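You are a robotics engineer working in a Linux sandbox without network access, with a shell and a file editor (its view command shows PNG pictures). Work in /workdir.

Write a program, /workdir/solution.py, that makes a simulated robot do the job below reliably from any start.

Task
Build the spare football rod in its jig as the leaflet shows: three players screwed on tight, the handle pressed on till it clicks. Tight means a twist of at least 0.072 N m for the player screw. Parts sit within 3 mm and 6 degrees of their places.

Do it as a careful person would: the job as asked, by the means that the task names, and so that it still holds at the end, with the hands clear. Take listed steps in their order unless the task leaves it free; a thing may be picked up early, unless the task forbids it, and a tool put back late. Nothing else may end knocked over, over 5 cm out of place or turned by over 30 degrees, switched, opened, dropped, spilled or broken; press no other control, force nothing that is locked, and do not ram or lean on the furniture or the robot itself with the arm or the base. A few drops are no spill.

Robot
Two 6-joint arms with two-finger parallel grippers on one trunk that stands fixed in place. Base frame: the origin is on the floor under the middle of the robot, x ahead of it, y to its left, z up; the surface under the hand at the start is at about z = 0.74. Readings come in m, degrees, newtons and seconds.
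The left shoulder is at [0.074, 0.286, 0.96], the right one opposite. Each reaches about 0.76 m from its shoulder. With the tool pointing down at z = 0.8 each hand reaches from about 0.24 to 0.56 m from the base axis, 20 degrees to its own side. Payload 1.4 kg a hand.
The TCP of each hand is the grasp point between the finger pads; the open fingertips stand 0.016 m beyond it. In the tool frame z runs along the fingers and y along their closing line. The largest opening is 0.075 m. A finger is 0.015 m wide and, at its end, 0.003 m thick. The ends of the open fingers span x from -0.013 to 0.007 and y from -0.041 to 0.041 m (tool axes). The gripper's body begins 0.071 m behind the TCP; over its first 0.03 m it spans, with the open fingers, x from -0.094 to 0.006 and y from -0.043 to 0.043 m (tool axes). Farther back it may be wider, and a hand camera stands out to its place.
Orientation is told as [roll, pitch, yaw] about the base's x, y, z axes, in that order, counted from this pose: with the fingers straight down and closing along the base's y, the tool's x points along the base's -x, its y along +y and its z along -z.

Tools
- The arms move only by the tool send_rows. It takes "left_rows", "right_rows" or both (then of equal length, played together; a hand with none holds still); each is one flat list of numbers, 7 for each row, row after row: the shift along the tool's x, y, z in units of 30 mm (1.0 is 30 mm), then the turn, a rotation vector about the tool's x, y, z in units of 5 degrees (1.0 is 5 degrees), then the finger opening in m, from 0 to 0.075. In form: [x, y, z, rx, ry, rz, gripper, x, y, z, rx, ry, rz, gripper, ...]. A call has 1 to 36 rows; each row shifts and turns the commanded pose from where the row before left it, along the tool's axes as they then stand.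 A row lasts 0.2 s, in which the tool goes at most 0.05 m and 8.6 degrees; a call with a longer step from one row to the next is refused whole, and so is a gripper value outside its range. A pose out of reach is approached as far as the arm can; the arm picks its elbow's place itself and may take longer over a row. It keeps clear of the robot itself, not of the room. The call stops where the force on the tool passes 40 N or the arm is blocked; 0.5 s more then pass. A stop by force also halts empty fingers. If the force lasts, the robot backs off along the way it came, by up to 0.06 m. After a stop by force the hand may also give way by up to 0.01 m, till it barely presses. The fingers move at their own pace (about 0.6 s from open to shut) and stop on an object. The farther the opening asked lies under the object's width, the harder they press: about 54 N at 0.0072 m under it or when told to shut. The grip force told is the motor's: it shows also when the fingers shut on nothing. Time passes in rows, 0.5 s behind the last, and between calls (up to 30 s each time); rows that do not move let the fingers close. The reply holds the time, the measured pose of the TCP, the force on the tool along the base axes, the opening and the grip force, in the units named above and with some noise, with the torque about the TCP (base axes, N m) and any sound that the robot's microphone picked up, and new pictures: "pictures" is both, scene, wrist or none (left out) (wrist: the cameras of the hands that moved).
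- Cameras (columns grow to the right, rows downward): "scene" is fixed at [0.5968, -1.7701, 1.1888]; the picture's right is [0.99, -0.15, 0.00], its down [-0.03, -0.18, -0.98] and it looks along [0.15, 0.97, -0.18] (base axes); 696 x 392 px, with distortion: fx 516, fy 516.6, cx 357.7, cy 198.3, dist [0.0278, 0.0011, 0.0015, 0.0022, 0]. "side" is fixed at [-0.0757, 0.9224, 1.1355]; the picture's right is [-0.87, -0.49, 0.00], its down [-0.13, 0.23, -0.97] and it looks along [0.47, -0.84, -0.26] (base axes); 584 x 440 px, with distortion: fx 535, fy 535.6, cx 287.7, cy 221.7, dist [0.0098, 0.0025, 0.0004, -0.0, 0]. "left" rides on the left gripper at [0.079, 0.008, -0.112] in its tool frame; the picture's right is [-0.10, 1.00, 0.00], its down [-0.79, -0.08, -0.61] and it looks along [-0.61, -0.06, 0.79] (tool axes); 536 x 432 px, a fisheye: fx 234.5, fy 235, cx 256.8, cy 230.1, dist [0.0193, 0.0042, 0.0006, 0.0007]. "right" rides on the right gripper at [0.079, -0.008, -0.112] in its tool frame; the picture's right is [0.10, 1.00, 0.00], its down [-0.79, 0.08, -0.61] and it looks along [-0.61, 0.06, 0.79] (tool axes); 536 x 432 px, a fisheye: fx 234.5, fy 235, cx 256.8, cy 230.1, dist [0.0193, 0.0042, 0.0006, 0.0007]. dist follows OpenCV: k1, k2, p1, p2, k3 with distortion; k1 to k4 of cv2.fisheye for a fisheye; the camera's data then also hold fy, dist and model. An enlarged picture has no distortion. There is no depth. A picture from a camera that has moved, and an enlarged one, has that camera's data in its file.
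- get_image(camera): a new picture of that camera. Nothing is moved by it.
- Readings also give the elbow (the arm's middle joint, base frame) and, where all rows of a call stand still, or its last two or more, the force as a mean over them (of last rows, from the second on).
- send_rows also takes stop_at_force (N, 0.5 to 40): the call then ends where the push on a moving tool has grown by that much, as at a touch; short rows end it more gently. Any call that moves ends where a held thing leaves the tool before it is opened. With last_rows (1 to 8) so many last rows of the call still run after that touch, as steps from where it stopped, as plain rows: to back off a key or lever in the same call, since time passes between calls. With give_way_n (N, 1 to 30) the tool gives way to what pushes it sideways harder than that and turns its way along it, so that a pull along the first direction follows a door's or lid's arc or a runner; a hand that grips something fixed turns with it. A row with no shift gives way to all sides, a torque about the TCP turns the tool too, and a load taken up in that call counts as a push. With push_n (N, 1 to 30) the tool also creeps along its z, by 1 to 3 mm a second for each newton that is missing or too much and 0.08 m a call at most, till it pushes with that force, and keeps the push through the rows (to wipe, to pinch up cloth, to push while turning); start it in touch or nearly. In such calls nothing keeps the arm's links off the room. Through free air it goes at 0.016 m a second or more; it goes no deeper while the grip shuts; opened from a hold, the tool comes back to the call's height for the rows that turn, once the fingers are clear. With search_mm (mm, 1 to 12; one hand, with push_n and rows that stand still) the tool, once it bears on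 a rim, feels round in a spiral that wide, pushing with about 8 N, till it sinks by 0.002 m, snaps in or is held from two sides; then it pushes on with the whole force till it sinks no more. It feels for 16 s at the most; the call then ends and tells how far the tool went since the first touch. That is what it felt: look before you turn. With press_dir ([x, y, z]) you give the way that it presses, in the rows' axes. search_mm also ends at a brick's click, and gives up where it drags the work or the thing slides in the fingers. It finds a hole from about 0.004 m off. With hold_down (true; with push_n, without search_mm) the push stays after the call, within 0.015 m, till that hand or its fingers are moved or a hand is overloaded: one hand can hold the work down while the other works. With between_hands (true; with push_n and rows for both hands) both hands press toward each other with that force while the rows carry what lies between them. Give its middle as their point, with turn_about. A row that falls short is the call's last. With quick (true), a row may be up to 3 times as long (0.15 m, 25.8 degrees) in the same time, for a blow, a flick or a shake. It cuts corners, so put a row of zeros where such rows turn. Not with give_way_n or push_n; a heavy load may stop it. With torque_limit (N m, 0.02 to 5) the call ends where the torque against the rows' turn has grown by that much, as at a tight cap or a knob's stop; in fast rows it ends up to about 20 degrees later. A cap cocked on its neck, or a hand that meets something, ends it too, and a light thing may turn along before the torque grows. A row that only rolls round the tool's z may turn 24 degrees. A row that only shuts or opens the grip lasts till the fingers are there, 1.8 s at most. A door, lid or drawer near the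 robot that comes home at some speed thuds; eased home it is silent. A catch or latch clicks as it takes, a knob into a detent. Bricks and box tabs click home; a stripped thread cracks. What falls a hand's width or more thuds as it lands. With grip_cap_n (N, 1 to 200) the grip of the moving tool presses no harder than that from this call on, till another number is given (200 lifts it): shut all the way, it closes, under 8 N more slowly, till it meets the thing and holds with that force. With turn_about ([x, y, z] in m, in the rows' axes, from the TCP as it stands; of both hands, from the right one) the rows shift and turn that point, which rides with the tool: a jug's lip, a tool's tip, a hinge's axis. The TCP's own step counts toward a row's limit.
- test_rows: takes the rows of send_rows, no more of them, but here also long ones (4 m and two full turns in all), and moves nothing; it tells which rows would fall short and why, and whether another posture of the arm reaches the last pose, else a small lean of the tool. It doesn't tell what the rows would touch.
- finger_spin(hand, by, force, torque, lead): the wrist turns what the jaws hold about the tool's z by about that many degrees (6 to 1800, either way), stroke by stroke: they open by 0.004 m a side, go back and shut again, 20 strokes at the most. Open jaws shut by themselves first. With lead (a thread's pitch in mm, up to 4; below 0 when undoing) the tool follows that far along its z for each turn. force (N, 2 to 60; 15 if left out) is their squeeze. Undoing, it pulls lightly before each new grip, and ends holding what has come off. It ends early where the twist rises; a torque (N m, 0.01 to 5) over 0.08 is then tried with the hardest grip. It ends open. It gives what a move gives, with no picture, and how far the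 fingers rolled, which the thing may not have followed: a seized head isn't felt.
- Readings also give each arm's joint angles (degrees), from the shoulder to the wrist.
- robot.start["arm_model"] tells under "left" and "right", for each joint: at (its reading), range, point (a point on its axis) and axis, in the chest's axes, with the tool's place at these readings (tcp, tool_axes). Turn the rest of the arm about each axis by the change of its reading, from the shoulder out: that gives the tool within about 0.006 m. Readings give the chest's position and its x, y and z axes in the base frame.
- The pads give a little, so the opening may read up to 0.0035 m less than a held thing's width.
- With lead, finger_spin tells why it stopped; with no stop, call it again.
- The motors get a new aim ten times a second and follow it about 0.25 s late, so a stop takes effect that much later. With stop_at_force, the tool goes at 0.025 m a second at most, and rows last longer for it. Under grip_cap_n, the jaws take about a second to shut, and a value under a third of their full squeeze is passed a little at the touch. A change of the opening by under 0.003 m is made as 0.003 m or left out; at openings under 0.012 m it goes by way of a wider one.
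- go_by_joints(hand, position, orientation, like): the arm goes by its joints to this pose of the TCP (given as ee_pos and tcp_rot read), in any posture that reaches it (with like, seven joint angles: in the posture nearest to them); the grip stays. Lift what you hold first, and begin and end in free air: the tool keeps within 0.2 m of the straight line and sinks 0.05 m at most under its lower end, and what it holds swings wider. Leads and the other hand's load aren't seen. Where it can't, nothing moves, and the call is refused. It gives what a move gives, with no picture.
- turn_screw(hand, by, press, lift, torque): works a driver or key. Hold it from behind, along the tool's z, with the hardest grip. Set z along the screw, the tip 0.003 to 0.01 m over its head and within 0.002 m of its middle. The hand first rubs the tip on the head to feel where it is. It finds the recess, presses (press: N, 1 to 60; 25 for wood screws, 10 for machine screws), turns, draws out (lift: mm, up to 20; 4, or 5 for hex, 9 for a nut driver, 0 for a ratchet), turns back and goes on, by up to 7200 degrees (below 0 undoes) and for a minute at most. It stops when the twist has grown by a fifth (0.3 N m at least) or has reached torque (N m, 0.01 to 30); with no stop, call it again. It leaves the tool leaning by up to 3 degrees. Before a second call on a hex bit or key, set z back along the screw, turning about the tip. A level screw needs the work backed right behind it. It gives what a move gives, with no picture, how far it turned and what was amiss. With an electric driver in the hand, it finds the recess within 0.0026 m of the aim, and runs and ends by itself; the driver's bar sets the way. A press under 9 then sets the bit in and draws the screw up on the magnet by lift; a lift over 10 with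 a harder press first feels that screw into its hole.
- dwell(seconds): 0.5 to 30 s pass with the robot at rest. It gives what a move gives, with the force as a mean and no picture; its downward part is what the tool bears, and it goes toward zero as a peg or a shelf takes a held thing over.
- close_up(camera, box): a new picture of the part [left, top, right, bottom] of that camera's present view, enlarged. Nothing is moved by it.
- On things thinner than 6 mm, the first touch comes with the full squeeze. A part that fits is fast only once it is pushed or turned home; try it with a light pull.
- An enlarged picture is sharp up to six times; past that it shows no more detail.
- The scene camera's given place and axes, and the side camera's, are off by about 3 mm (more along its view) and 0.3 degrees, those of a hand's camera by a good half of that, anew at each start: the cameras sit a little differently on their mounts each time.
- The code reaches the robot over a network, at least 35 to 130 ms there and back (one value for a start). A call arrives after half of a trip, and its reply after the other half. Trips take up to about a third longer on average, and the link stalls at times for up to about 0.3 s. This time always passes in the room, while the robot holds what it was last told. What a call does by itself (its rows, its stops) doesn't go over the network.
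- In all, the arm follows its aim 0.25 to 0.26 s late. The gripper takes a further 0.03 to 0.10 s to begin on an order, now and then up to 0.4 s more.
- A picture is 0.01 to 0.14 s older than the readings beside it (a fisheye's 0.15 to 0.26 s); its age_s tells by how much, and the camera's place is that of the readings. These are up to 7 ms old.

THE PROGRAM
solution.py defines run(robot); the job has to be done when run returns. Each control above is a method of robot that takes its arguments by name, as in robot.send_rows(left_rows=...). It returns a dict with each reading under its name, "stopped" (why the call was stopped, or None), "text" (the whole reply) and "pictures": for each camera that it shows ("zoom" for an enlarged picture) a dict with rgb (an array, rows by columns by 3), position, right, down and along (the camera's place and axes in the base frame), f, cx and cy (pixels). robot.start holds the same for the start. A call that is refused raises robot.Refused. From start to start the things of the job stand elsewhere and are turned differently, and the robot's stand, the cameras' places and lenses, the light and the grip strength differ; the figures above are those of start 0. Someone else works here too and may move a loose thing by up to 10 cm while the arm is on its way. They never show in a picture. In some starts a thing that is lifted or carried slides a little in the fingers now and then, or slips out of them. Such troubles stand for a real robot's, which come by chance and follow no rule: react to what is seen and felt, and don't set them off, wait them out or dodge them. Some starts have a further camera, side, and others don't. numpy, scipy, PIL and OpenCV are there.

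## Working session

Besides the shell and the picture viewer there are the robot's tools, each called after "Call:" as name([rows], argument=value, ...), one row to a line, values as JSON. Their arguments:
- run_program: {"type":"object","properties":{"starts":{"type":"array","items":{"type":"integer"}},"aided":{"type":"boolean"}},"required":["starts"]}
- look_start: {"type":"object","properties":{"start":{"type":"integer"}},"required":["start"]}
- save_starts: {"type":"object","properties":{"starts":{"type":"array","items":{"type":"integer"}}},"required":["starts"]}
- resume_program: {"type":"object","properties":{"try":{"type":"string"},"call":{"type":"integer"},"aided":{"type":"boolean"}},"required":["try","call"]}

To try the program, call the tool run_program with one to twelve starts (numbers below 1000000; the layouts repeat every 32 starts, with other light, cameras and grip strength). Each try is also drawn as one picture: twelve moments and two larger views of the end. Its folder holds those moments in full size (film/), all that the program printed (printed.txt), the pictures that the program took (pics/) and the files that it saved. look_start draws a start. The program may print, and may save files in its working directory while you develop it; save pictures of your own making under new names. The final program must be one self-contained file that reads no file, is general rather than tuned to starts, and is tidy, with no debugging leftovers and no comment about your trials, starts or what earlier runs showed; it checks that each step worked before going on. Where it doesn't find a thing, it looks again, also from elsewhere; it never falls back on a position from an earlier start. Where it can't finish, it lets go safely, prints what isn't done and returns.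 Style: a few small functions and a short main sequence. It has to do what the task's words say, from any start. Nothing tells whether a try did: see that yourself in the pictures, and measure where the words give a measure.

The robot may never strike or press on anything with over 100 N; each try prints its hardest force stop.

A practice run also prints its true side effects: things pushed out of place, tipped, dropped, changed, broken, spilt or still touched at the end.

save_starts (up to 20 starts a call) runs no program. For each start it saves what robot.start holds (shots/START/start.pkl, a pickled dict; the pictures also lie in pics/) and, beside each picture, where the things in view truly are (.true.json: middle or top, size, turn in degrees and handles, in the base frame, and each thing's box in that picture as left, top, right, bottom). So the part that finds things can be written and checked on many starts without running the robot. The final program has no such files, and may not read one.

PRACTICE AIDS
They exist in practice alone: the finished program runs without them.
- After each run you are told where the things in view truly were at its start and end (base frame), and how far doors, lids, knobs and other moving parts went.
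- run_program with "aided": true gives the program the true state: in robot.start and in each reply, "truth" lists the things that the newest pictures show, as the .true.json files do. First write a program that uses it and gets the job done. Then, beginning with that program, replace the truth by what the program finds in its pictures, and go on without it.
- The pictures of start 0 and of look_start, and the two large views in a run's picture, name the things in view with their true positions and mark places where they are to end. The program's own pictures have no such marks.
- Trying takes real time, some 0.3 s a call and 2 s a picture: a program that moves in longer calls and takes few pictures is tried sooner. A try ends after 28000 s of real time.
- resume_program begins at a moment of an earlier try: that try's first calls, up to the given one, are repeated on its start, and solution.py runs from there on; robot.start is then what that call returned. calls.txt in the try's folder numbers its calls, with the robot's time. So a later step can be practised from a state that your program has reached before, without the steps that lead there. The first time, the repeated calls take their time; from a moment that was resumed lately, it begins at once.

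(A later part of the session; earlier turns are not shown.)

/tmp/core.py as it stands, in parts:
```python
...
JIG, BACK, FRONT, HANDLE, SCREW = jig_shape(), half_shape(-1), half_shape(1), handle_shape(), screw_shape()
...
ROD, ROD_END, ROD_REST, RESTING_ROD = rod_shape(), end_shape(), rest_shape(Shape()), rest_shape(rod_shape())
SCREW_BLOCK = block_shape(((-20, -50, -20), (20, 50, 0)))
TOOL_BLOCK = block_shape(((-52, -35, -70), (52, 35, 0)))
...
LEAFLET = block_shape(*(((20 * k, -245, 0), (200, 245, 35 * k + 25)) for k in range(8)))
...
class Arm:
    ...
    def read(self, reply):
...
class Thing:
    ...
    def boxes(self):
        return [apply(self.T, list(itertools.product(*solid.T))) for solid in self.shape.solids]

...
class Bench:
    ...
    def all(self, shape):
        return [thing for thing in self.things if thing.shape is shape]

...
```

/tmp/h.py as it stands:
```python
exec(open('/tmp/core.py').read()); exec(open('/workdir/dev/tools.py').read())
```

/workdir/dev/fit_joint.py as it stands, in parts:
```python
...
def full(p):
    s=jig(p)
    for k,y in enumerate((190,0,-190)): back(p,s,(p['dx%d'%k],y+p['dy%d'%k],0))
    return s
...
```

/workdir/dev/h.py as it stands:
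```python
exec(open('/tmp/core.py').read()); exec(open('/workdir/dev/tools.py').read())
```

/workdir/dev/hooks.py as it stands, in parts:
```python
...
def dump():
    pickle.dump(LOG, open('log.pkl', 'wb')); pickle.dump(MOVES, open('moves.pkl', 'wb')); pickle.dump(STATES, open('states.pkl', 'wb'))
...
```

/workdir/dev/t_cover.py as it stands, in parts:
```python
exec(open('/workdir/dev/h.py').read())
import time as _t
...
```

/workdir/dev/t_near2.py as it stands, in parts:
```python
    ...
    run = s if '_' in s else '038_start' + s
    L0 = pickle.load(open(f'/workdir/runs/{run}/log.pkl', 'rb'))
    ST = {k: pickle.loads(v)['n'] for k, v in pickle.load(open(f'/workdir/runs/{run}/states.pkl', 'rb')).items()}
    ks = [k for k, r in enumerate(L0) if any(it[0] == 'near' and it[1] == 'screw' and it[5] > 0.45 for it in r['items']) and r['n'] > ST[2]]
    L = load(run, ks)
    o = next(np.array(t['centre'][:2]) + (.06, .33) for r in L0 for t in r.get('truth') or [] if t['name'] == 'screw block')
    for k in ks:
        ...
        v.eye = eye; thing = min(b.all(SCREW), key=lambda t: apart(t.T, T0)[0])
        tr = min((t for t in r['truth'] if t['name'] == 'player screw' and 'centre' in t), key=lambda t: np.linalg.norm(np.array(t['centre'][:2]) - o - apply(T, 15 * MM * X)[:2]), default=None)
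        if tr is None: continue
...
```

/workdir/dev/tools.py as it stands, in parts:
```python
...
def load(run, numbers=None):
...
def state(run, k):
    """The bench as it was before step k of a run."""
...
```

View /tmp/a.png

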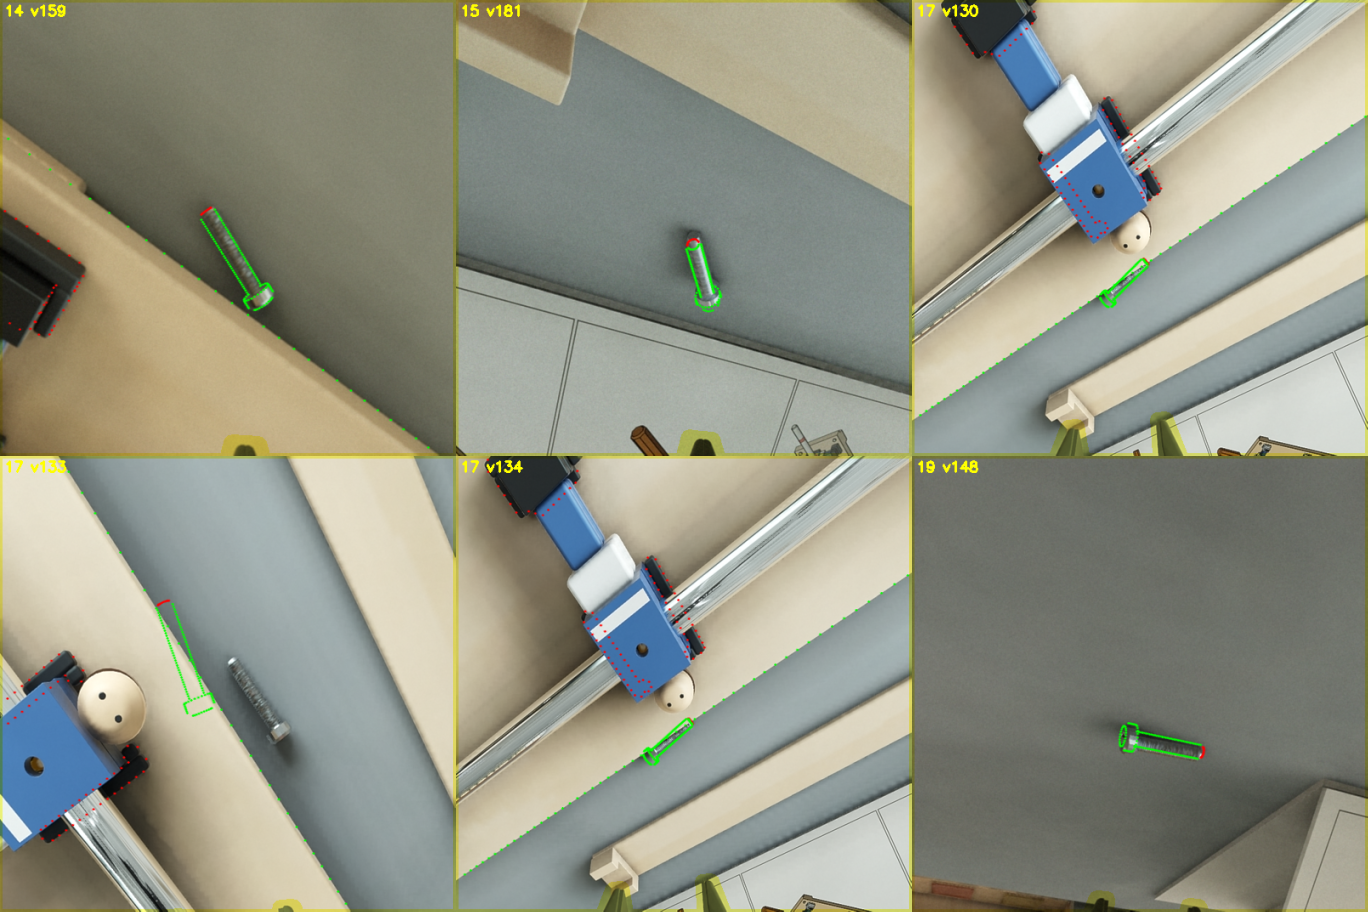

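```bash
cd /workdir && cat > dev/t_where.py <<'EOF'
exec(open('/workdir/dev/h.py').read())
import os
seen = {}
for run in sorted(os.listdir('runs')):
    if run[:3] in ('036', '037', '038', '039'):
        s = int(run.split('start')[1]) % 32
        if s in seen: continue
        L = pickle.load(open(f'runs/{run}/log.pkl', 'rb')); ST = {k: pickle.loads(v)['n'] for k, v in pickle.load(open(f'/workdir/runs/{run}/states.pkl', 'rb')).items()}
        o = next(np.array(t['centre'][:2]) + (.06, .33) for r in L for t in r.get('truth') or [] if t['name'] == 'screw block')
        pts = []
        for r in L:
            for t in r.get('truth') or []:
                if t['name'] == 'player screw' and 'centre' in t and t['centre'][2] < 0.745 and len(pts) < 3 and all(np.linalg.norm(np.array(t['centre'][:2]) - p) > 0.01 for p in pts): pts.append(np.array(t['centre'][:2]))
        seen[s] = (o, pts)
im = np.full((900, 1400, 3), 255, np.uint8)
for s, (o, pts) in sorted(seen.items()):
    print(s, o.round(3), ' '.join('(%.3f %.3f r%.2f)' % (*p, np.hypot(p[0] - 0.06, p[1] + 0.3)) for p in pts))
    for p in pts:
        for k, q in enumerate((p - (0.5, 0.14), p - o)):
            c = (int(700 * k + 100 - q[1] * 900), int(450 - q[0] * 900)); cv2.circle(im, c, 4, (200, 0, 0), -1); cv2.putText(im, str(s), (c[0] + 4, c[1]), 0, 0.4, (0, 0, 0))
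b = state('039_start19', 2)
for t in b.things:
    if t.shape in (JIG, RESTING_ROD, TOOL_BLOCK, SCREW_BLOCK, LEAFLET):
        for box in t.boxes(): cv2.polylines(im, [cv2.convexHull(np.c_[800 - box[:, 1] * 900, 450 - box[:, 0] * 900].astype(np.int32))], True, (0, 0, 200))
Image.fromarray(im[150:720]).save('/tmp/a.png')
pickle.dump(seen, open('dev/where.pkl', 'wb'))
EOF
python3 dev/t_where.py; cat dev/t_cover.py
```

```text
0 [0.495 0.04 ] (0.344 -0.223 r0.29) (0.288 -0.232 r0.24) (0.339 -0.278 r0.28)
1 [0.495 0.19 ] (0.316 -0.123 r0.31) (0.578 -0.019 r0.59) (0.599 -0.102 r0.57)
2 [0.495 0.14 ] (0.346 -0.162 r0.32) (0.453 -0.290 r0.39) (0.581 -0.221 r0.53)
3 [0.445 0.09 ] (0.285 -0.120 r0.29) (0.257 -0.320 r0.20) (0.337 -0.304 r0.28)
4 [0.495 0.09 ] (0.540 -0.326 r0.48) (0.579 -0.079 r0.56) (0.626 -0.251 r0.57)
5 [0.495 0.24 ] (0.348 -0.198 r0.31) (0.482 -0.019 r0.51) (0.424 -0.169 r0.39)
6 [0.495 0.09 ] (0.426 -0.338 r0.37) (0.477 -0.211 r0.43) (0.567 -0.063 r0.56)
7 [0.495 0.19 ] (0.304 -0.142 r0.29) (0.502 -0.105 r0.48) (0.649 -0.056 r0.64)
8 [0.495 0.09 ] (0.430 -0.426 r0.39) (0.405 -0.368 r0.35) (0.617 -0.256 r0.56)
9 [0.495 0.04 ] (0.703 -0.131 r0.66) (0.420 -0.381 r0.37) (0.372 -0.399 r0.33)
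10 [0.545 0.09 ] (0.617 -0.130 r0.58) (0.488 -0.316 r0.43) (0.350 -0.177 r0.32)
11 [0.545 0.09 ] (0.405 -0.297 r0.35) (0.633 -0.159 r0.59) (0.359 -0.017 r0.41)
12 [0.495 0.14 ] (0.286 -0.272 r0.23) (0.365 -0.033 r0.41) (0.323 -0.207 r0.28)
13 [0.495 0.19 ] (0.292 -0.043 r0.35) (0.460 -0.233 r0.41) (0.405 -0.272 r0.35)
14 [0.495 0.04 ] (0.393 -0.100 r0.39) (0.427 -0.380 r0.38) (0.621 -0.299 r0.56)
15 [0.495 0.04 ] (0.367 -0.274 r0.31) (0.360 -0.325 r0.30) (0.660 -0.041 r0.65)
16 [0.495 0.19 ] (0.321 -0.214 r0.27) (0.395 -0.236 r0.34) (0.691 -0.099 r0.66)
17 [0.445 0.09 ] (0.526 -0.191 r0.48) (0.370 -0.449 r0.34) (0.508 0.051 r0.57)
18 [0.495 0.14 ] (0.344 -0.205 r0.30) (0.287 -0.054 r0.33) (0.529 -0.112 r0.51)
19 [0.495 0.19 ] (0.313 0.039 r0.42) (0.457 -0.060 r0.46) (0.732 -0.091 r0.70)
20 [0.495 0.09 ] (0.376 0.005 r0.44) (0.651 -0.133 r0.61) (0.606 -0.325 r0.55)
21 [0.495 0.14 ] (0.369 -0.199 r0.33) (0.378 -0.239 r0.32) (0.615 -0.160 r0.57)
exec(open('/workdir/dev/h.py').read())
import time as _t
run, k, N = sys.argv[1], int(sys.argv[2]), int(sys.argv[3])
b = state(run, k); NEARBY = len(sys.argv) > 4
for t in b.things[:0]: print({v:k for k,v in SHAPES.items()}.get(t.shape), (t.T[:3,3]*1000).round(), round(float(heading(t.T))), t.placed)
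print(len(GRIPS[SCREW].poses), GRIPS[SCREW].fine.sum())
b.things = [t for t in b.things if t.shape is not SCREW or t.placed]
rel = Relief(b.things); rng = np.random.default_rng(1); bad = 0; n = 0
base = b.arms[1].error[BASE][:2] - (0.06, -0.3)
cases = [(56,-427,140)] if 'start4' in run else []
while n < N:
    x, y, h = cases.pop() if cases else (rng.uniform(-210, 210), rng.uniform(-520, -100), rng.uniform(0, 360))
    p = np.array([x, y]) * MM - base
    if p[0] > 0.71 or p[0] < 0.28 or np.hypot(*p) > 0.73: continue
    T = shift(x*MM, y*MM) @ turn(Z, h) @ LOOKS[SCREW][0]
    if (x, y) == (56, -427): T[:2, 3] = x*MM, y*MM
    s = Thing(SCREW, T); pts = apply(T, s.skin())
    if rel.room(rel.easy, pts + round_about(0, 0.004)[:, None] + 3*MM*Z).min() < 0: continue
    if NEARBY and rel.room(rel.wide, pts + round_about(0, 0.03)[:, None] + 20*MM*Z).min() > 0 and p[0] < 0.62: continue
    b.things.append(s); n += 1; t0 = _t.time()
    cost, arm, g, place, direct = plan(b, s, screw_goals(0.19, 45))
    text = ''
    for _ in range(3):
        if np.isfinite(cost): break
        try: a, start, way = plan_push(b, s)
        except Trouble: text += ' NO PUSH'; break
        s.T = pose(p=PUSH * way) @ s.T; text += ' push %s %s;' % (Rotation.from_matrix((start @ inv(pose(DOWN)))[:3, :3]).as_euler('xyz', degrees=True).round(), way[:2].round(1))
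        cost, arm, g, place, direct = plan(b, s, screw_goals(0.19, 45))
    b.things.remove(s)
    if text or cost > 35: print('%4.0f %4.0f %4.0f' % (x, y, h), 'cost %.1f' % cost, arm.hand, direct, '%.1fs' % (_t.time() - t0), text)
    bad += np.isinf(cost)
print('bad', bad, 'of', n)
```

View /tmp/a.png

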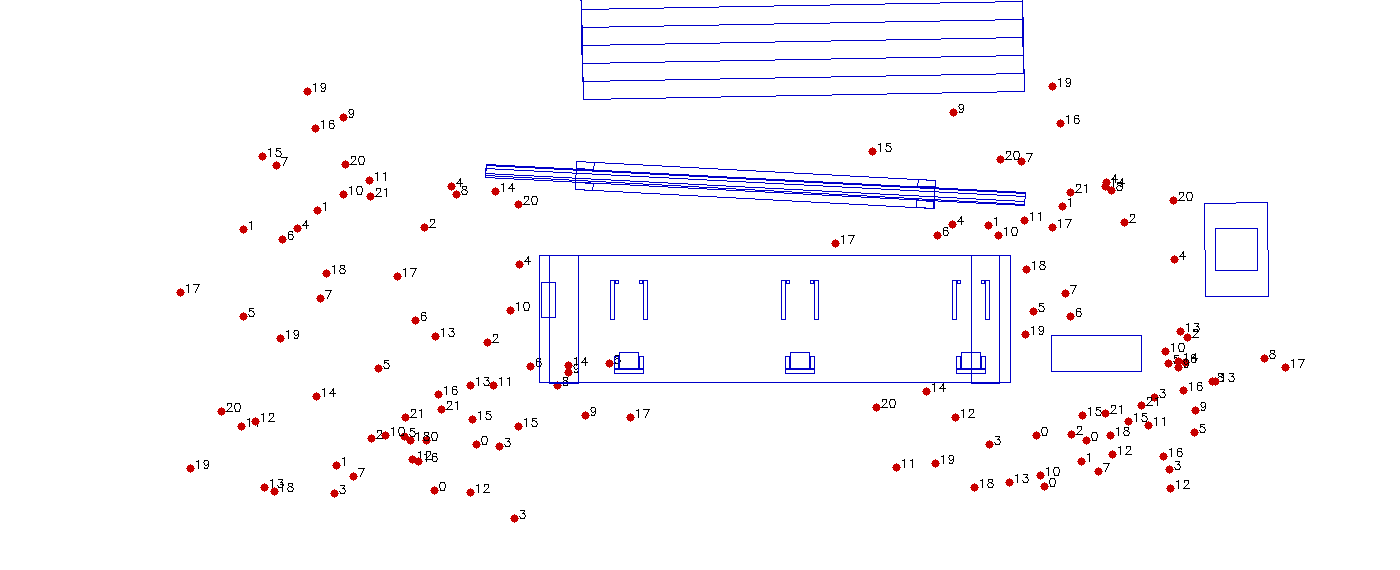

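```bash
cd /workdir; wc -l src/*.py
```

```text
   163 src/a_geometry.py
   205 src/b_vision.py
   166 src/c_shapes.py
   248 src/d_arm.py
   132 src/e_bench.py
   245 src/f_find.py
   333 src/g_carry.py
   419 src/h_build.py
    54 src/i_main.py
  1965 total
```

```bash
cd /workdir; cat src/a_*.py src/b_*.py
```

```text
"""Builds the spare football rod in its jig: back halves, rod, front halves, screws, handle.

Everything is placed in the jig's frame: the origin lies on the rod's line in the middle nest,
x points to the players' heads, y along the rod to the stop and z up. Lengths are in m and angles
in degrees, but shapes are written in mm. Parts are found by fitting their outlines to the hand
cameras' pictures; the jig's outline tells each arm where it truly is.
"""
import collections
import contextlib
import copy
import itertools
import time

import cv2
import numpy as np
from scipy.spatial.transform import Rotation

MM = 0.001
X, Y, Z = np.eye(3)
DOWN = np.diag([-1.0, 1.0, -1.0])
TABLE, BOARD = -44 * MM, -14 * MM
NEAR, FAR = np.array([-0.22, -0.63]), np.array([0.25, 0.53])
BOARD_NEAR, BOARD_FAR = np.array([-0.092, -0.235]), np.array([0.05, 0.29])
NESTS = (190 * MM, 0.0, -190 * MM)


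class Trouble(Exception):
    """A step did not work."""


class OutOfReach(Trouble):
    """The arm cannot make a move, and has not begun it."""


# ---------------------------------------------------------------- geometry

def unit(v):
    v = np.asarray(v, float)
    return v / np.maximum(np.linalg.norm(v, axis=-1, keepdims=True), 1e-12)


def pose(R=np.eye(3), p=(0, 0, 0)):
    T = np.zeros(np.broadcast_shapes(np.shape(R)[:-2], np.shape(p)[:-1]) + (4, 4))
    T[..., :3, :3], T[..., :3, 3], T[..., 3, 3] = R, p, 1
    return T


def shift(x=0, y=0, z=0):
    return pose(p=np.stack(np.broadcast_arrays(x, y, z), -1))


def turn(axis, degrees):
    angle = np.radians(degrees)[..., None, None]
    cross = np.cross(np.eye(3), axis)
    return pose(np.eye(3) + np.sin(angle) * cross + (1 - np.cos(angle)) * cross @ cross)


def inv(T):
    R = np.swapaxes(T[..., :3, :3], -1, -2)
    return pose(R, -(R @ T[..., :3, 3:])[..., 0])


def apply(T, points):
    return np.asarray(points) @ np.swapaxes(T[..., :3, :3], -1, -2) + (T[:3, 3] if T.ndim == 2 else T[..., None, :3, 3])


def twist(move):
    """The pose that a shift and a rotation vector (radians) give."""
    return pose(Rotation.from_rotvec(move[..., 3:]).as_matrix(), move[..., :3])


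def untwist(T):
    return np.concatenate([T[..., :3, 3], Rotation.from_matrix(T[..., :3, :3]).as_rotvec()], -1)


def apart(A, B):
    """Distance and angle between two poses."""
    move = untwist(inv(A) @ B)
    return np.linalg.norm(move[..., :3], axis=-1), np.degrees(np.linalg.norm(move[..., 3:], axis=-1))


def between(A, B, steps):
    """Poses along the straight way from A to B, without A."""
    return A @ twist(np.outer(np.arange(1, steps + 1) / steps, untwist(inv(A) @ B)))


def heading(T):
    return np.degrees(np.arctan2(T[..., 1, 0], T[..., 0, 0]))


def carried(T):
    """The matrix that retells a small move of a frame for the frame that lies at T in it."""
    R = T[:3, :3].T
    return np.block([[R, -R @ np.cross(np.eye(3), T[:3, 3])], [np.zeros((3, 3)), R]])


def doubt(mm, degrees, T=np.eye(4)):
    """The covariance of a pose that lies at T in a frame that is unsure by so much along and about its axes."""
    spread = carried(T) * np.r_[np.ones(3) * mm * MM, np.radians(np.ones(3) * degrees)]
    return spread @ spread.T


def round_about(point, radius):
    return np.asarray(point) + radius * np.array([X, -X, Y, -Y])


def upward(T):
    """The steepest way along the jaws' faces."""
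    return unit(Z - T[..., 2:3, 1] * T[..., :3, 1])


def hand_at(tip, yaw=0, tilt=0, lean=0):
    """The tool's pose with its fingertips at `tip`; tilt leans it over its camera, lean along its jaws."""
    return pose(p=tip) @ turn(Z, yaw) @ turn(X, lean) @ turn(Y, -np.asarray(tilt)) @ pose(DOWN) @ shift(z=-TIP)


# ---------------------------------------------------------------- kinematics

TIP = 16 * MM
SHOULDERS = {'left': (0.06, 0.3, 0.96), 'right': (0.06, -0.3, 0.96)}
UPPER, FORE, CRANK = 0.264, np.hypot(0.06, 0.245), np.arctan2(0.06, 0.245)
LINKS = ((Z, (0, 0, 0)), (Y, (0.02, 0, 0)), (Y, (0, 0, UPPER)), (Y, (-0.06, 0, 0.245)), (-X, (0, 0, 0.074)), (Z, (0, 0, 0)))
FLANGE = np.array([0.044, 0, 0.1663])
LIMITS = np.array([[-100, -30, 28, -84, -84, -115], [100, 110, 162, 85, 84, 115]])


def frames(q):
    """The frame of each joint and of the tool, from the shoulder."""
    chain = [np.eye(4)]
    for k, (axis, offset) in enumerate(LINKS):
        chain.append(chain[-1] @ pose(p=offset) @ turn(axis, q[..., k]))
    return chain[1:] + [chain[-1] @ pose(p=FLANGE)]


def forward(q):
    return frames(q)[-1]


def inverse(T):
    """Joint angles for a tool pose told from the shoulder; out of reach, the elbow comes out straight."""
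    wrist = T[..., :3, 3] - T[..., :3, :3] @ FLANGE
    yaw = np.degrees(np.arctan2(wrist[..., 1], wrist[..., 0]))
    local = turn(Z, -yaw) @ T
    pitch = np.arctan2(local[..., 0, 2], local[..., 2, 2]) % (2 * np.pi)
    side = np.degrees(np.arcsin(np.clip(local[..., 1, 2], -1, 1)))
    roll = heading(turn(X, side) @ turn(Y, -np.degrees(pitch)) @ local)
    out = np.hypot(wrist[..., 0], wrist[..., 1]) - 0.02 - 0.074 * np.sin(pitch)
    up = wrist[..., 2] - 0.074 * np.cos(pitch)
    bend = np.arccos(np.clip((out ** 2 + up ** 2 - UPPER ** 2 - FORE ** 2) / (2 * UPPER * FORE), -1, 1))
    shoulder = np.degrees(np.arctan2(out, up) - np.arctan2(FORE * np.sin(bend), UPPER + FORE * np.cos(bend)))
    elbow = np.degrees(bend + CRANK)
    return np.stack([yaw, shoulder, elbow, np.degrees(pitch) - shoulder - elbow, side, roll], -1)


def jacobian(q):
    """The tool's small moves, in its own axes, for a degree of each joint."""
    return untwist(inv(forward(q)) @ forward(q + 0.01 * np.eye(6))).T / 0.01


def spare(q):
    """How many degrees the joints keep from their limits; of a stretched arm, 2.2 mm of reach count as one."""
    reach = np.sqrt(UPPER ** 2 + FORE ** 2 + 2 * UPPER * FORE * np.cos(np.radians(q[..., 2]) - CRANK))
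    return np.minimum(np.minimum(q - LIMITS[0], LIMITS[1] - q).min(-1), (0.5123 - reach) / 0.0022)


# ---------------------------------------------------------------- outlines and how they are fitted

ANY, DARK, LIGHT = (0, 0, 0), (-.58, -.58, -.58), (.58, .58, .58)
BLUE, WARM, RED, STEEL = (-.9, -.2, .5), (.7, 0, -.7), (.5, -.9, -.4), (.9, .1, -.45)


class Shape:
    """A thing's edges and solid boxes. An edge point holds its place, its tangent, the normals of the two
    faces that meet there, the radius of their fillet and how the thing's colour differs from what lies behind."""

    def __init__(self, step=2.0):
        self.step, self.rows, self.solids, self.dark = step, np.zeros((0, 16)), [], []

    def add(self, points, tangent, n1, n2, radius, tone):
        columns = [points * MM, tangent, n1, n2, [radius * MM], tone]
        self.rows = np.vstack([self.rows, np.hstack([np.broadcast_to(c, (len(points), np.shape(c)[-1])) for c in columns])])

    def edge(self, a, b, n1, n2, radius=0, tone=ANY, step=None):
        a, b = np.array(a, float), np.array(b, float)
        n = max(1, int(np.linalg.norm(b - a) / (step or self.step) + 0.37))
        self.add(a + np.outer((np.arange(n) + 0.5) / n, b - a), unit(b - a), unit(n1), unit(n2), radius, tone)

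    def solid(self, a, b, inset=0):
        self.solids.append(np.array([np.minimum(a, b) + inset, np.maximum(a, b) - inset]) * MM)

    def box(self, a, b, radius=0, tone=ANY, step=None):
        self.solid(a, b, 0.35 * radius)
        if tone == DARK:
            self.dark.append(self.solids[-1])
        corner = np.array([np.minimum(a, b) + radius, np.maximum(a, b) - radius], float)
        for (j, k), sj, sk in itertools.product(((1, 2), (2, 0), (0, 1)), (0, 1), (0, 1)):
            ends = corner.copy()
            ends[:, j], ends[:, k] = corner[sj, j], corner[sk, k]
            self.edge(*ends, np.eye(3)[j] * (2 * sj - 1), np.eye(3)[k] * (2 * sk - 1), radius, tone, step)

    def ring(self, centre, radius, normal=Z, tone=ANY, n=16, hole=False):
        """The rim of a round face, or of a hole in a face."""
        u = unit(np.cross(normal, (0.3, 0.5, 0.7)))
        angle = np.arange(n)[:, None] * 2 * np.pi / n
        out = np.cos(angle) * u + np.sin(angle) * np.cross(normal, u)
        self.add(centre + radius * out, np.cross(normal, out), normal, unit(normal + 0.01 * out) if hole else out, 0, tone)

    def tube(self, a, b, radius, tone=ANY, step=None):
        u = unit(np.cross(np.subtract(b, a), (0.3, 0.5, 0.7)))
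        v = np.cross(unit(np.subtract(b, a)), u)
        for n1, n2 in ((u, v), (v, -u), (-u, -v), (-v, u)):
            self.edge(a, b, n1, n2, radius, tone, step)


def project(lens, points):
    """The pixels of points that are told in the camera's own axes."""
    off = np.maximum(np.linalg.norm(points[..., :2], axis=-1, keepdims=True), 1e-9)
    if lens.get('model') == 'fisheye':
        angle = np.arctan2(off, points[..., 2:])
        out = angle * np.polyval(np.r_[lens['dist'][::-1], 1], angle ** 2)
    else:
        out = off / np.maximum(points[..., 2:], MM)
    return points[..., :2] / off * out * (lens['f'], lens.get('fy', lens['f'])) + (lens['cx'], lens['cy'])


def sample(image, pixels):
    return cv2.remap(image, pixels.astype(np.float32), None, cv2.INTER_LINEAR, borderMode=cv2.BORDER_REPLICATE)


class View:
    """A picture, the pose `eye` of its camera, and the pixels that the hand leaves `free`."""

    def __init__(self, picture, eye):
        self.lens, self.eye, self.marks = picture, eye, None
        self.rgb = picture['rgb'].astype(np.float32)
        self.free = np.zeros(self.rgb.shape[:2], np.uint8)
        self.free[3:-3, 3:-3] = 1

    def project(self, points):
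        return project(self.lens, (points - self.eye[:3, 3]) @ self.eye[:3, :3])

    def sees(self, pixels):
        rows, columns = self.free.shape
        return self.free[np.clip(pixels[..., 1], 0, rows - 1).astype(int), np.clip(pixels[..., 0], 0, columns - 1).astype(int)] > 0

    def cover(self, points, margin):
        """Leaves out what the hull of these points hides."""
        hull = cv2.convexHull(np.clip(self.project(points), -3000, 3000).astype(np.int32))
        cv2.fillConvexPoly(self.free, hull, 0)
        cv2.polylines(self.free, [hull], True, 0, 2 * margin)

    def without(self, things, floor=TABLE):
        """A copy that also leaves out what these things cover; what makes up the floor itself covers nothing."""
        view = copy.copy(self)
        view.free = self.free.copy()
        for T, (low, high) in ((T, solid) for shape, T in things for solid in shape.solids):
            points = apply(T, grid(low - 3 * MM, high + 3 * MM, 0.05))
            ahead = apply(inv(self.eye), points)[:, 2] > 0.03
            if ahead.any() and points[:, 2].max() > floor + 4 * MM:
                view.cover(points[ahead], 1)
        return view

    def plan(self, low, high, z, step):
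        """The level plane at z as seen from above: its points, their colours and which of them are in view."""
        x, y = np.meshgrid(np.arange(low[0], high[0], step), np.arange(low[1], high[1], step), indexing='ij')
        points = np.stack([x, y, np.full(x.shape, z)], -1)
        pixels = self.project(points)
        return points, sample(self.rgb, pixels), self.sees(pixels)


def behind(points, eye, solids, inset):
    """Which of the points one of the boxes hides from the eye."""
    if not len(solids):
        return np.zeros(len(points), bool)
    t = (np.array(solids) + [[inset], [-inset]] - points[:, None, None]) / ((eye - points)[:, None, None] + 1e-12)
    near, far = t.min(2).max(2), t.max(2).min(2)
    return ((near < far) & (far > 0) & (near < 1)).any(1)


def outline(view, shape, T, others=()):
    """The edge points that show when the shape lies at T: place on the shape, pixel, outward normal, tone."""
    eye = apply(inv(T), view.eye[:3, 3])
    rows = shape.rows[view.sees(view.project(apply(T, shape.rows[:, :3])))]
    points, tangent, n1, n2, radius, tone = np.split(rows, [3, 6, 9, 12, 13], 1)
    ray = unit(eye - points)
    f1, f2 = (n1 * ray).sum(1), (n2 * ray).sum(1)
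    rim, hole = f1 * f2 < 0, ((n1 * n2).sum(1) > 0.99) & (f1 > 0.15)
    crease = (np.minimum(f1, f2) > 0.12) & (radius[:, 0] == 0)
    out = unit(np.cross(tangent, ray))
    out *= np.sign((out * np.where(hole[:, None], n2 - n1, n1 + n2)).sum(1, keepdims=True) + 1e-15)
    points = points + radius * out
    pixels = view.project(apply(T, points))
    normal = unit(view.project(apply(T, points + 0.1 * MM * tangent)) - pixels)[:, ::-1] * (1, -1)
    normal *= np.sign((normal * (view.project(apply(T, points + 0.1 * MM * out)) - pixels)).sum(1, keepdims=True))
    keep = (rim | hole | crease) & view.sees(pixels) & (np.abs((ray * tangent).sum(1)) < 0.96)
    keep[keep] = ~behind(points[keep], eye, shape.solids, 0.25 * MM)
    black = keep & (tone == DARK).all(1) & ~hole
    keep[black] = ~behind((points + 0.6 * MM * out)[black], (points - 0.03 * ray)[black], shape.dark, 0)
    for other, place in others:
        keep[keep] = ~behind(apply(inv(place) @ T, points[keep]), apply(inv(place), view.eye[:3, 3]), other.solids, -0.5 * MM)
    return points[keep], pixels[keep], normal[keep], (tone * (rim | hole)[:, None])[keep]


def motion(view, T, points, pixels):
    """How the points' pixels follow each of the six small moves of the shape."""
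    return np.moveaxis(view.project(apply(T @ twist(np.eye(6) * 1e-5), points)) - pixels, 0, -1) / 1e-5


def contrast(step, tone):
    """How much a colour step, inside less outside, looks like the edge that is expected."""
    return np.where(tone.any(-1), np.maximum((step * tone).sum(-1), 0), 0.7 * np.linalg.norm(step, axis=-1))


def search(view, shape, T, unsure, others=(), tries=1500):
    """Places a shape roughly: ever narrower random tries, scored on ever sharper copies of the picture."""
    rng = np.random.default_rng(0)
    seen = outline(view, shape, T, others)
    if len(seen[0]) < 10:
        return T
    pick = rng.permutation(len(seen[0]))[:160]
    points, pixels, normal, tone = (part[pick] for part in seen)
    spread = np.linalg.cholesky(unsure)
    follow = motion(view, T, points, pixels) @ spread
    width = np.sqrt((follow ** 2).sum((1, 2)).mean() / 2)
    moves = np.vstack([np.zeros(6), rng.normal(size=(tries, 6))])
    for shrink in (0.4, 0.2, 0.1, 0.05):
        blur = float(np.clip(width * shrink * 0.5, 1.2, 7))
        image = cv2.GaussianBlur(view.rgb, (0, 0), blur * 0.7)
        at = pixels + np.einsum('nij,mj->mni', follow, moves)
        strength = contrast(sample(image, at - blur * normal) - sample(image, at + blur * normal), tone)
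        best = moves[np.argsort(0.003 * (moves ** 2).sum(1) - (strength / (strength + 40)).mean(1))[:15]]
        moves = np.vstack([best, best[rng.integers(15, size=tries // 2)] + rng.normal(size=(tries // 2, 6)) * shrink])
    return T @ twist(spread @ best[0])


def peaks(view, pixels, normal, tone, reach):
    """The edges of the picture that lie across each outline point: their offsets and strengths (0 to 1)."""
    k = np.arange(-reach - 2, reach + 3)
    line = pixels[:, None] + k[:, None] * normal[:, None]
    colour = sum(sample(view.rgb, line + side * normal[:, None, ::-1] * (1, -1)) for side in (-1.5, 0, 1.5)) / 3
    step = contrast(colour[:, :-2] - colour[:, 2:], tone[:, None])
    before, here, after = step[:, :-2], step[:, 1:-1], step[:, 2:]
    top = (here >= before) & (here > after) & (here > 4)
    offset = k[2:-2] + 0.5 * (after - before) / np.maximum(2 * here - before - after, 1e-6)
    return top * offset, top * here / (here + 15) * np.sqrt(here / (here.max(1, keepdims=True) + 1e-6))


def fit(view, shape, T, unsure, others=(), rough=True):
    """Places a shape on the picture's edges. Gives its pose, the share of its outline that was found,
    and the information that the picture holds about the pose."""
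    start, prior = T, np.linalg.inv(unsure)
    if rough:
        T = search(view, shape, T, unsure, others)
    for reach in (8, 5, 3):
        points, pixels, normal, tone = outline(view, shape, T, others)
        if len(points) < 10:
            return start, 0.0, np.zeros((6, 6))
        follow = np.einsum('ni,nij->nj', normal, motion(view, T, points, pixels))
        offset, strength = peaks(view, pixels, normal, tone, reach)
        gone, move = untwist(inv(start) @ T), np.zeros(6)
        for width in np.geomspace(reach * 0.6, max(0.6, reach * 0.2), 6):
            weight = strength * np.exp(-0.5 * ((offset - (follow @ move)[:, None]) / width) ** 2)
            weight /= (weight.sum(1, keepdims=True) + 0.15) * max(1.0, width) ** 2
            information = follow.T * weight.sum(1) @ follow
            move = np.linalg.solve(information + prior, follow.T @ (weight * offset).sum(1) - prior @ gone)
        T = T @ twist(move)
    found = ((np.abs(offset - (follow @ move)[:, None]) < 1.3) & (strength > 0.25)).any(1)
    return T, found.mean(), information
```

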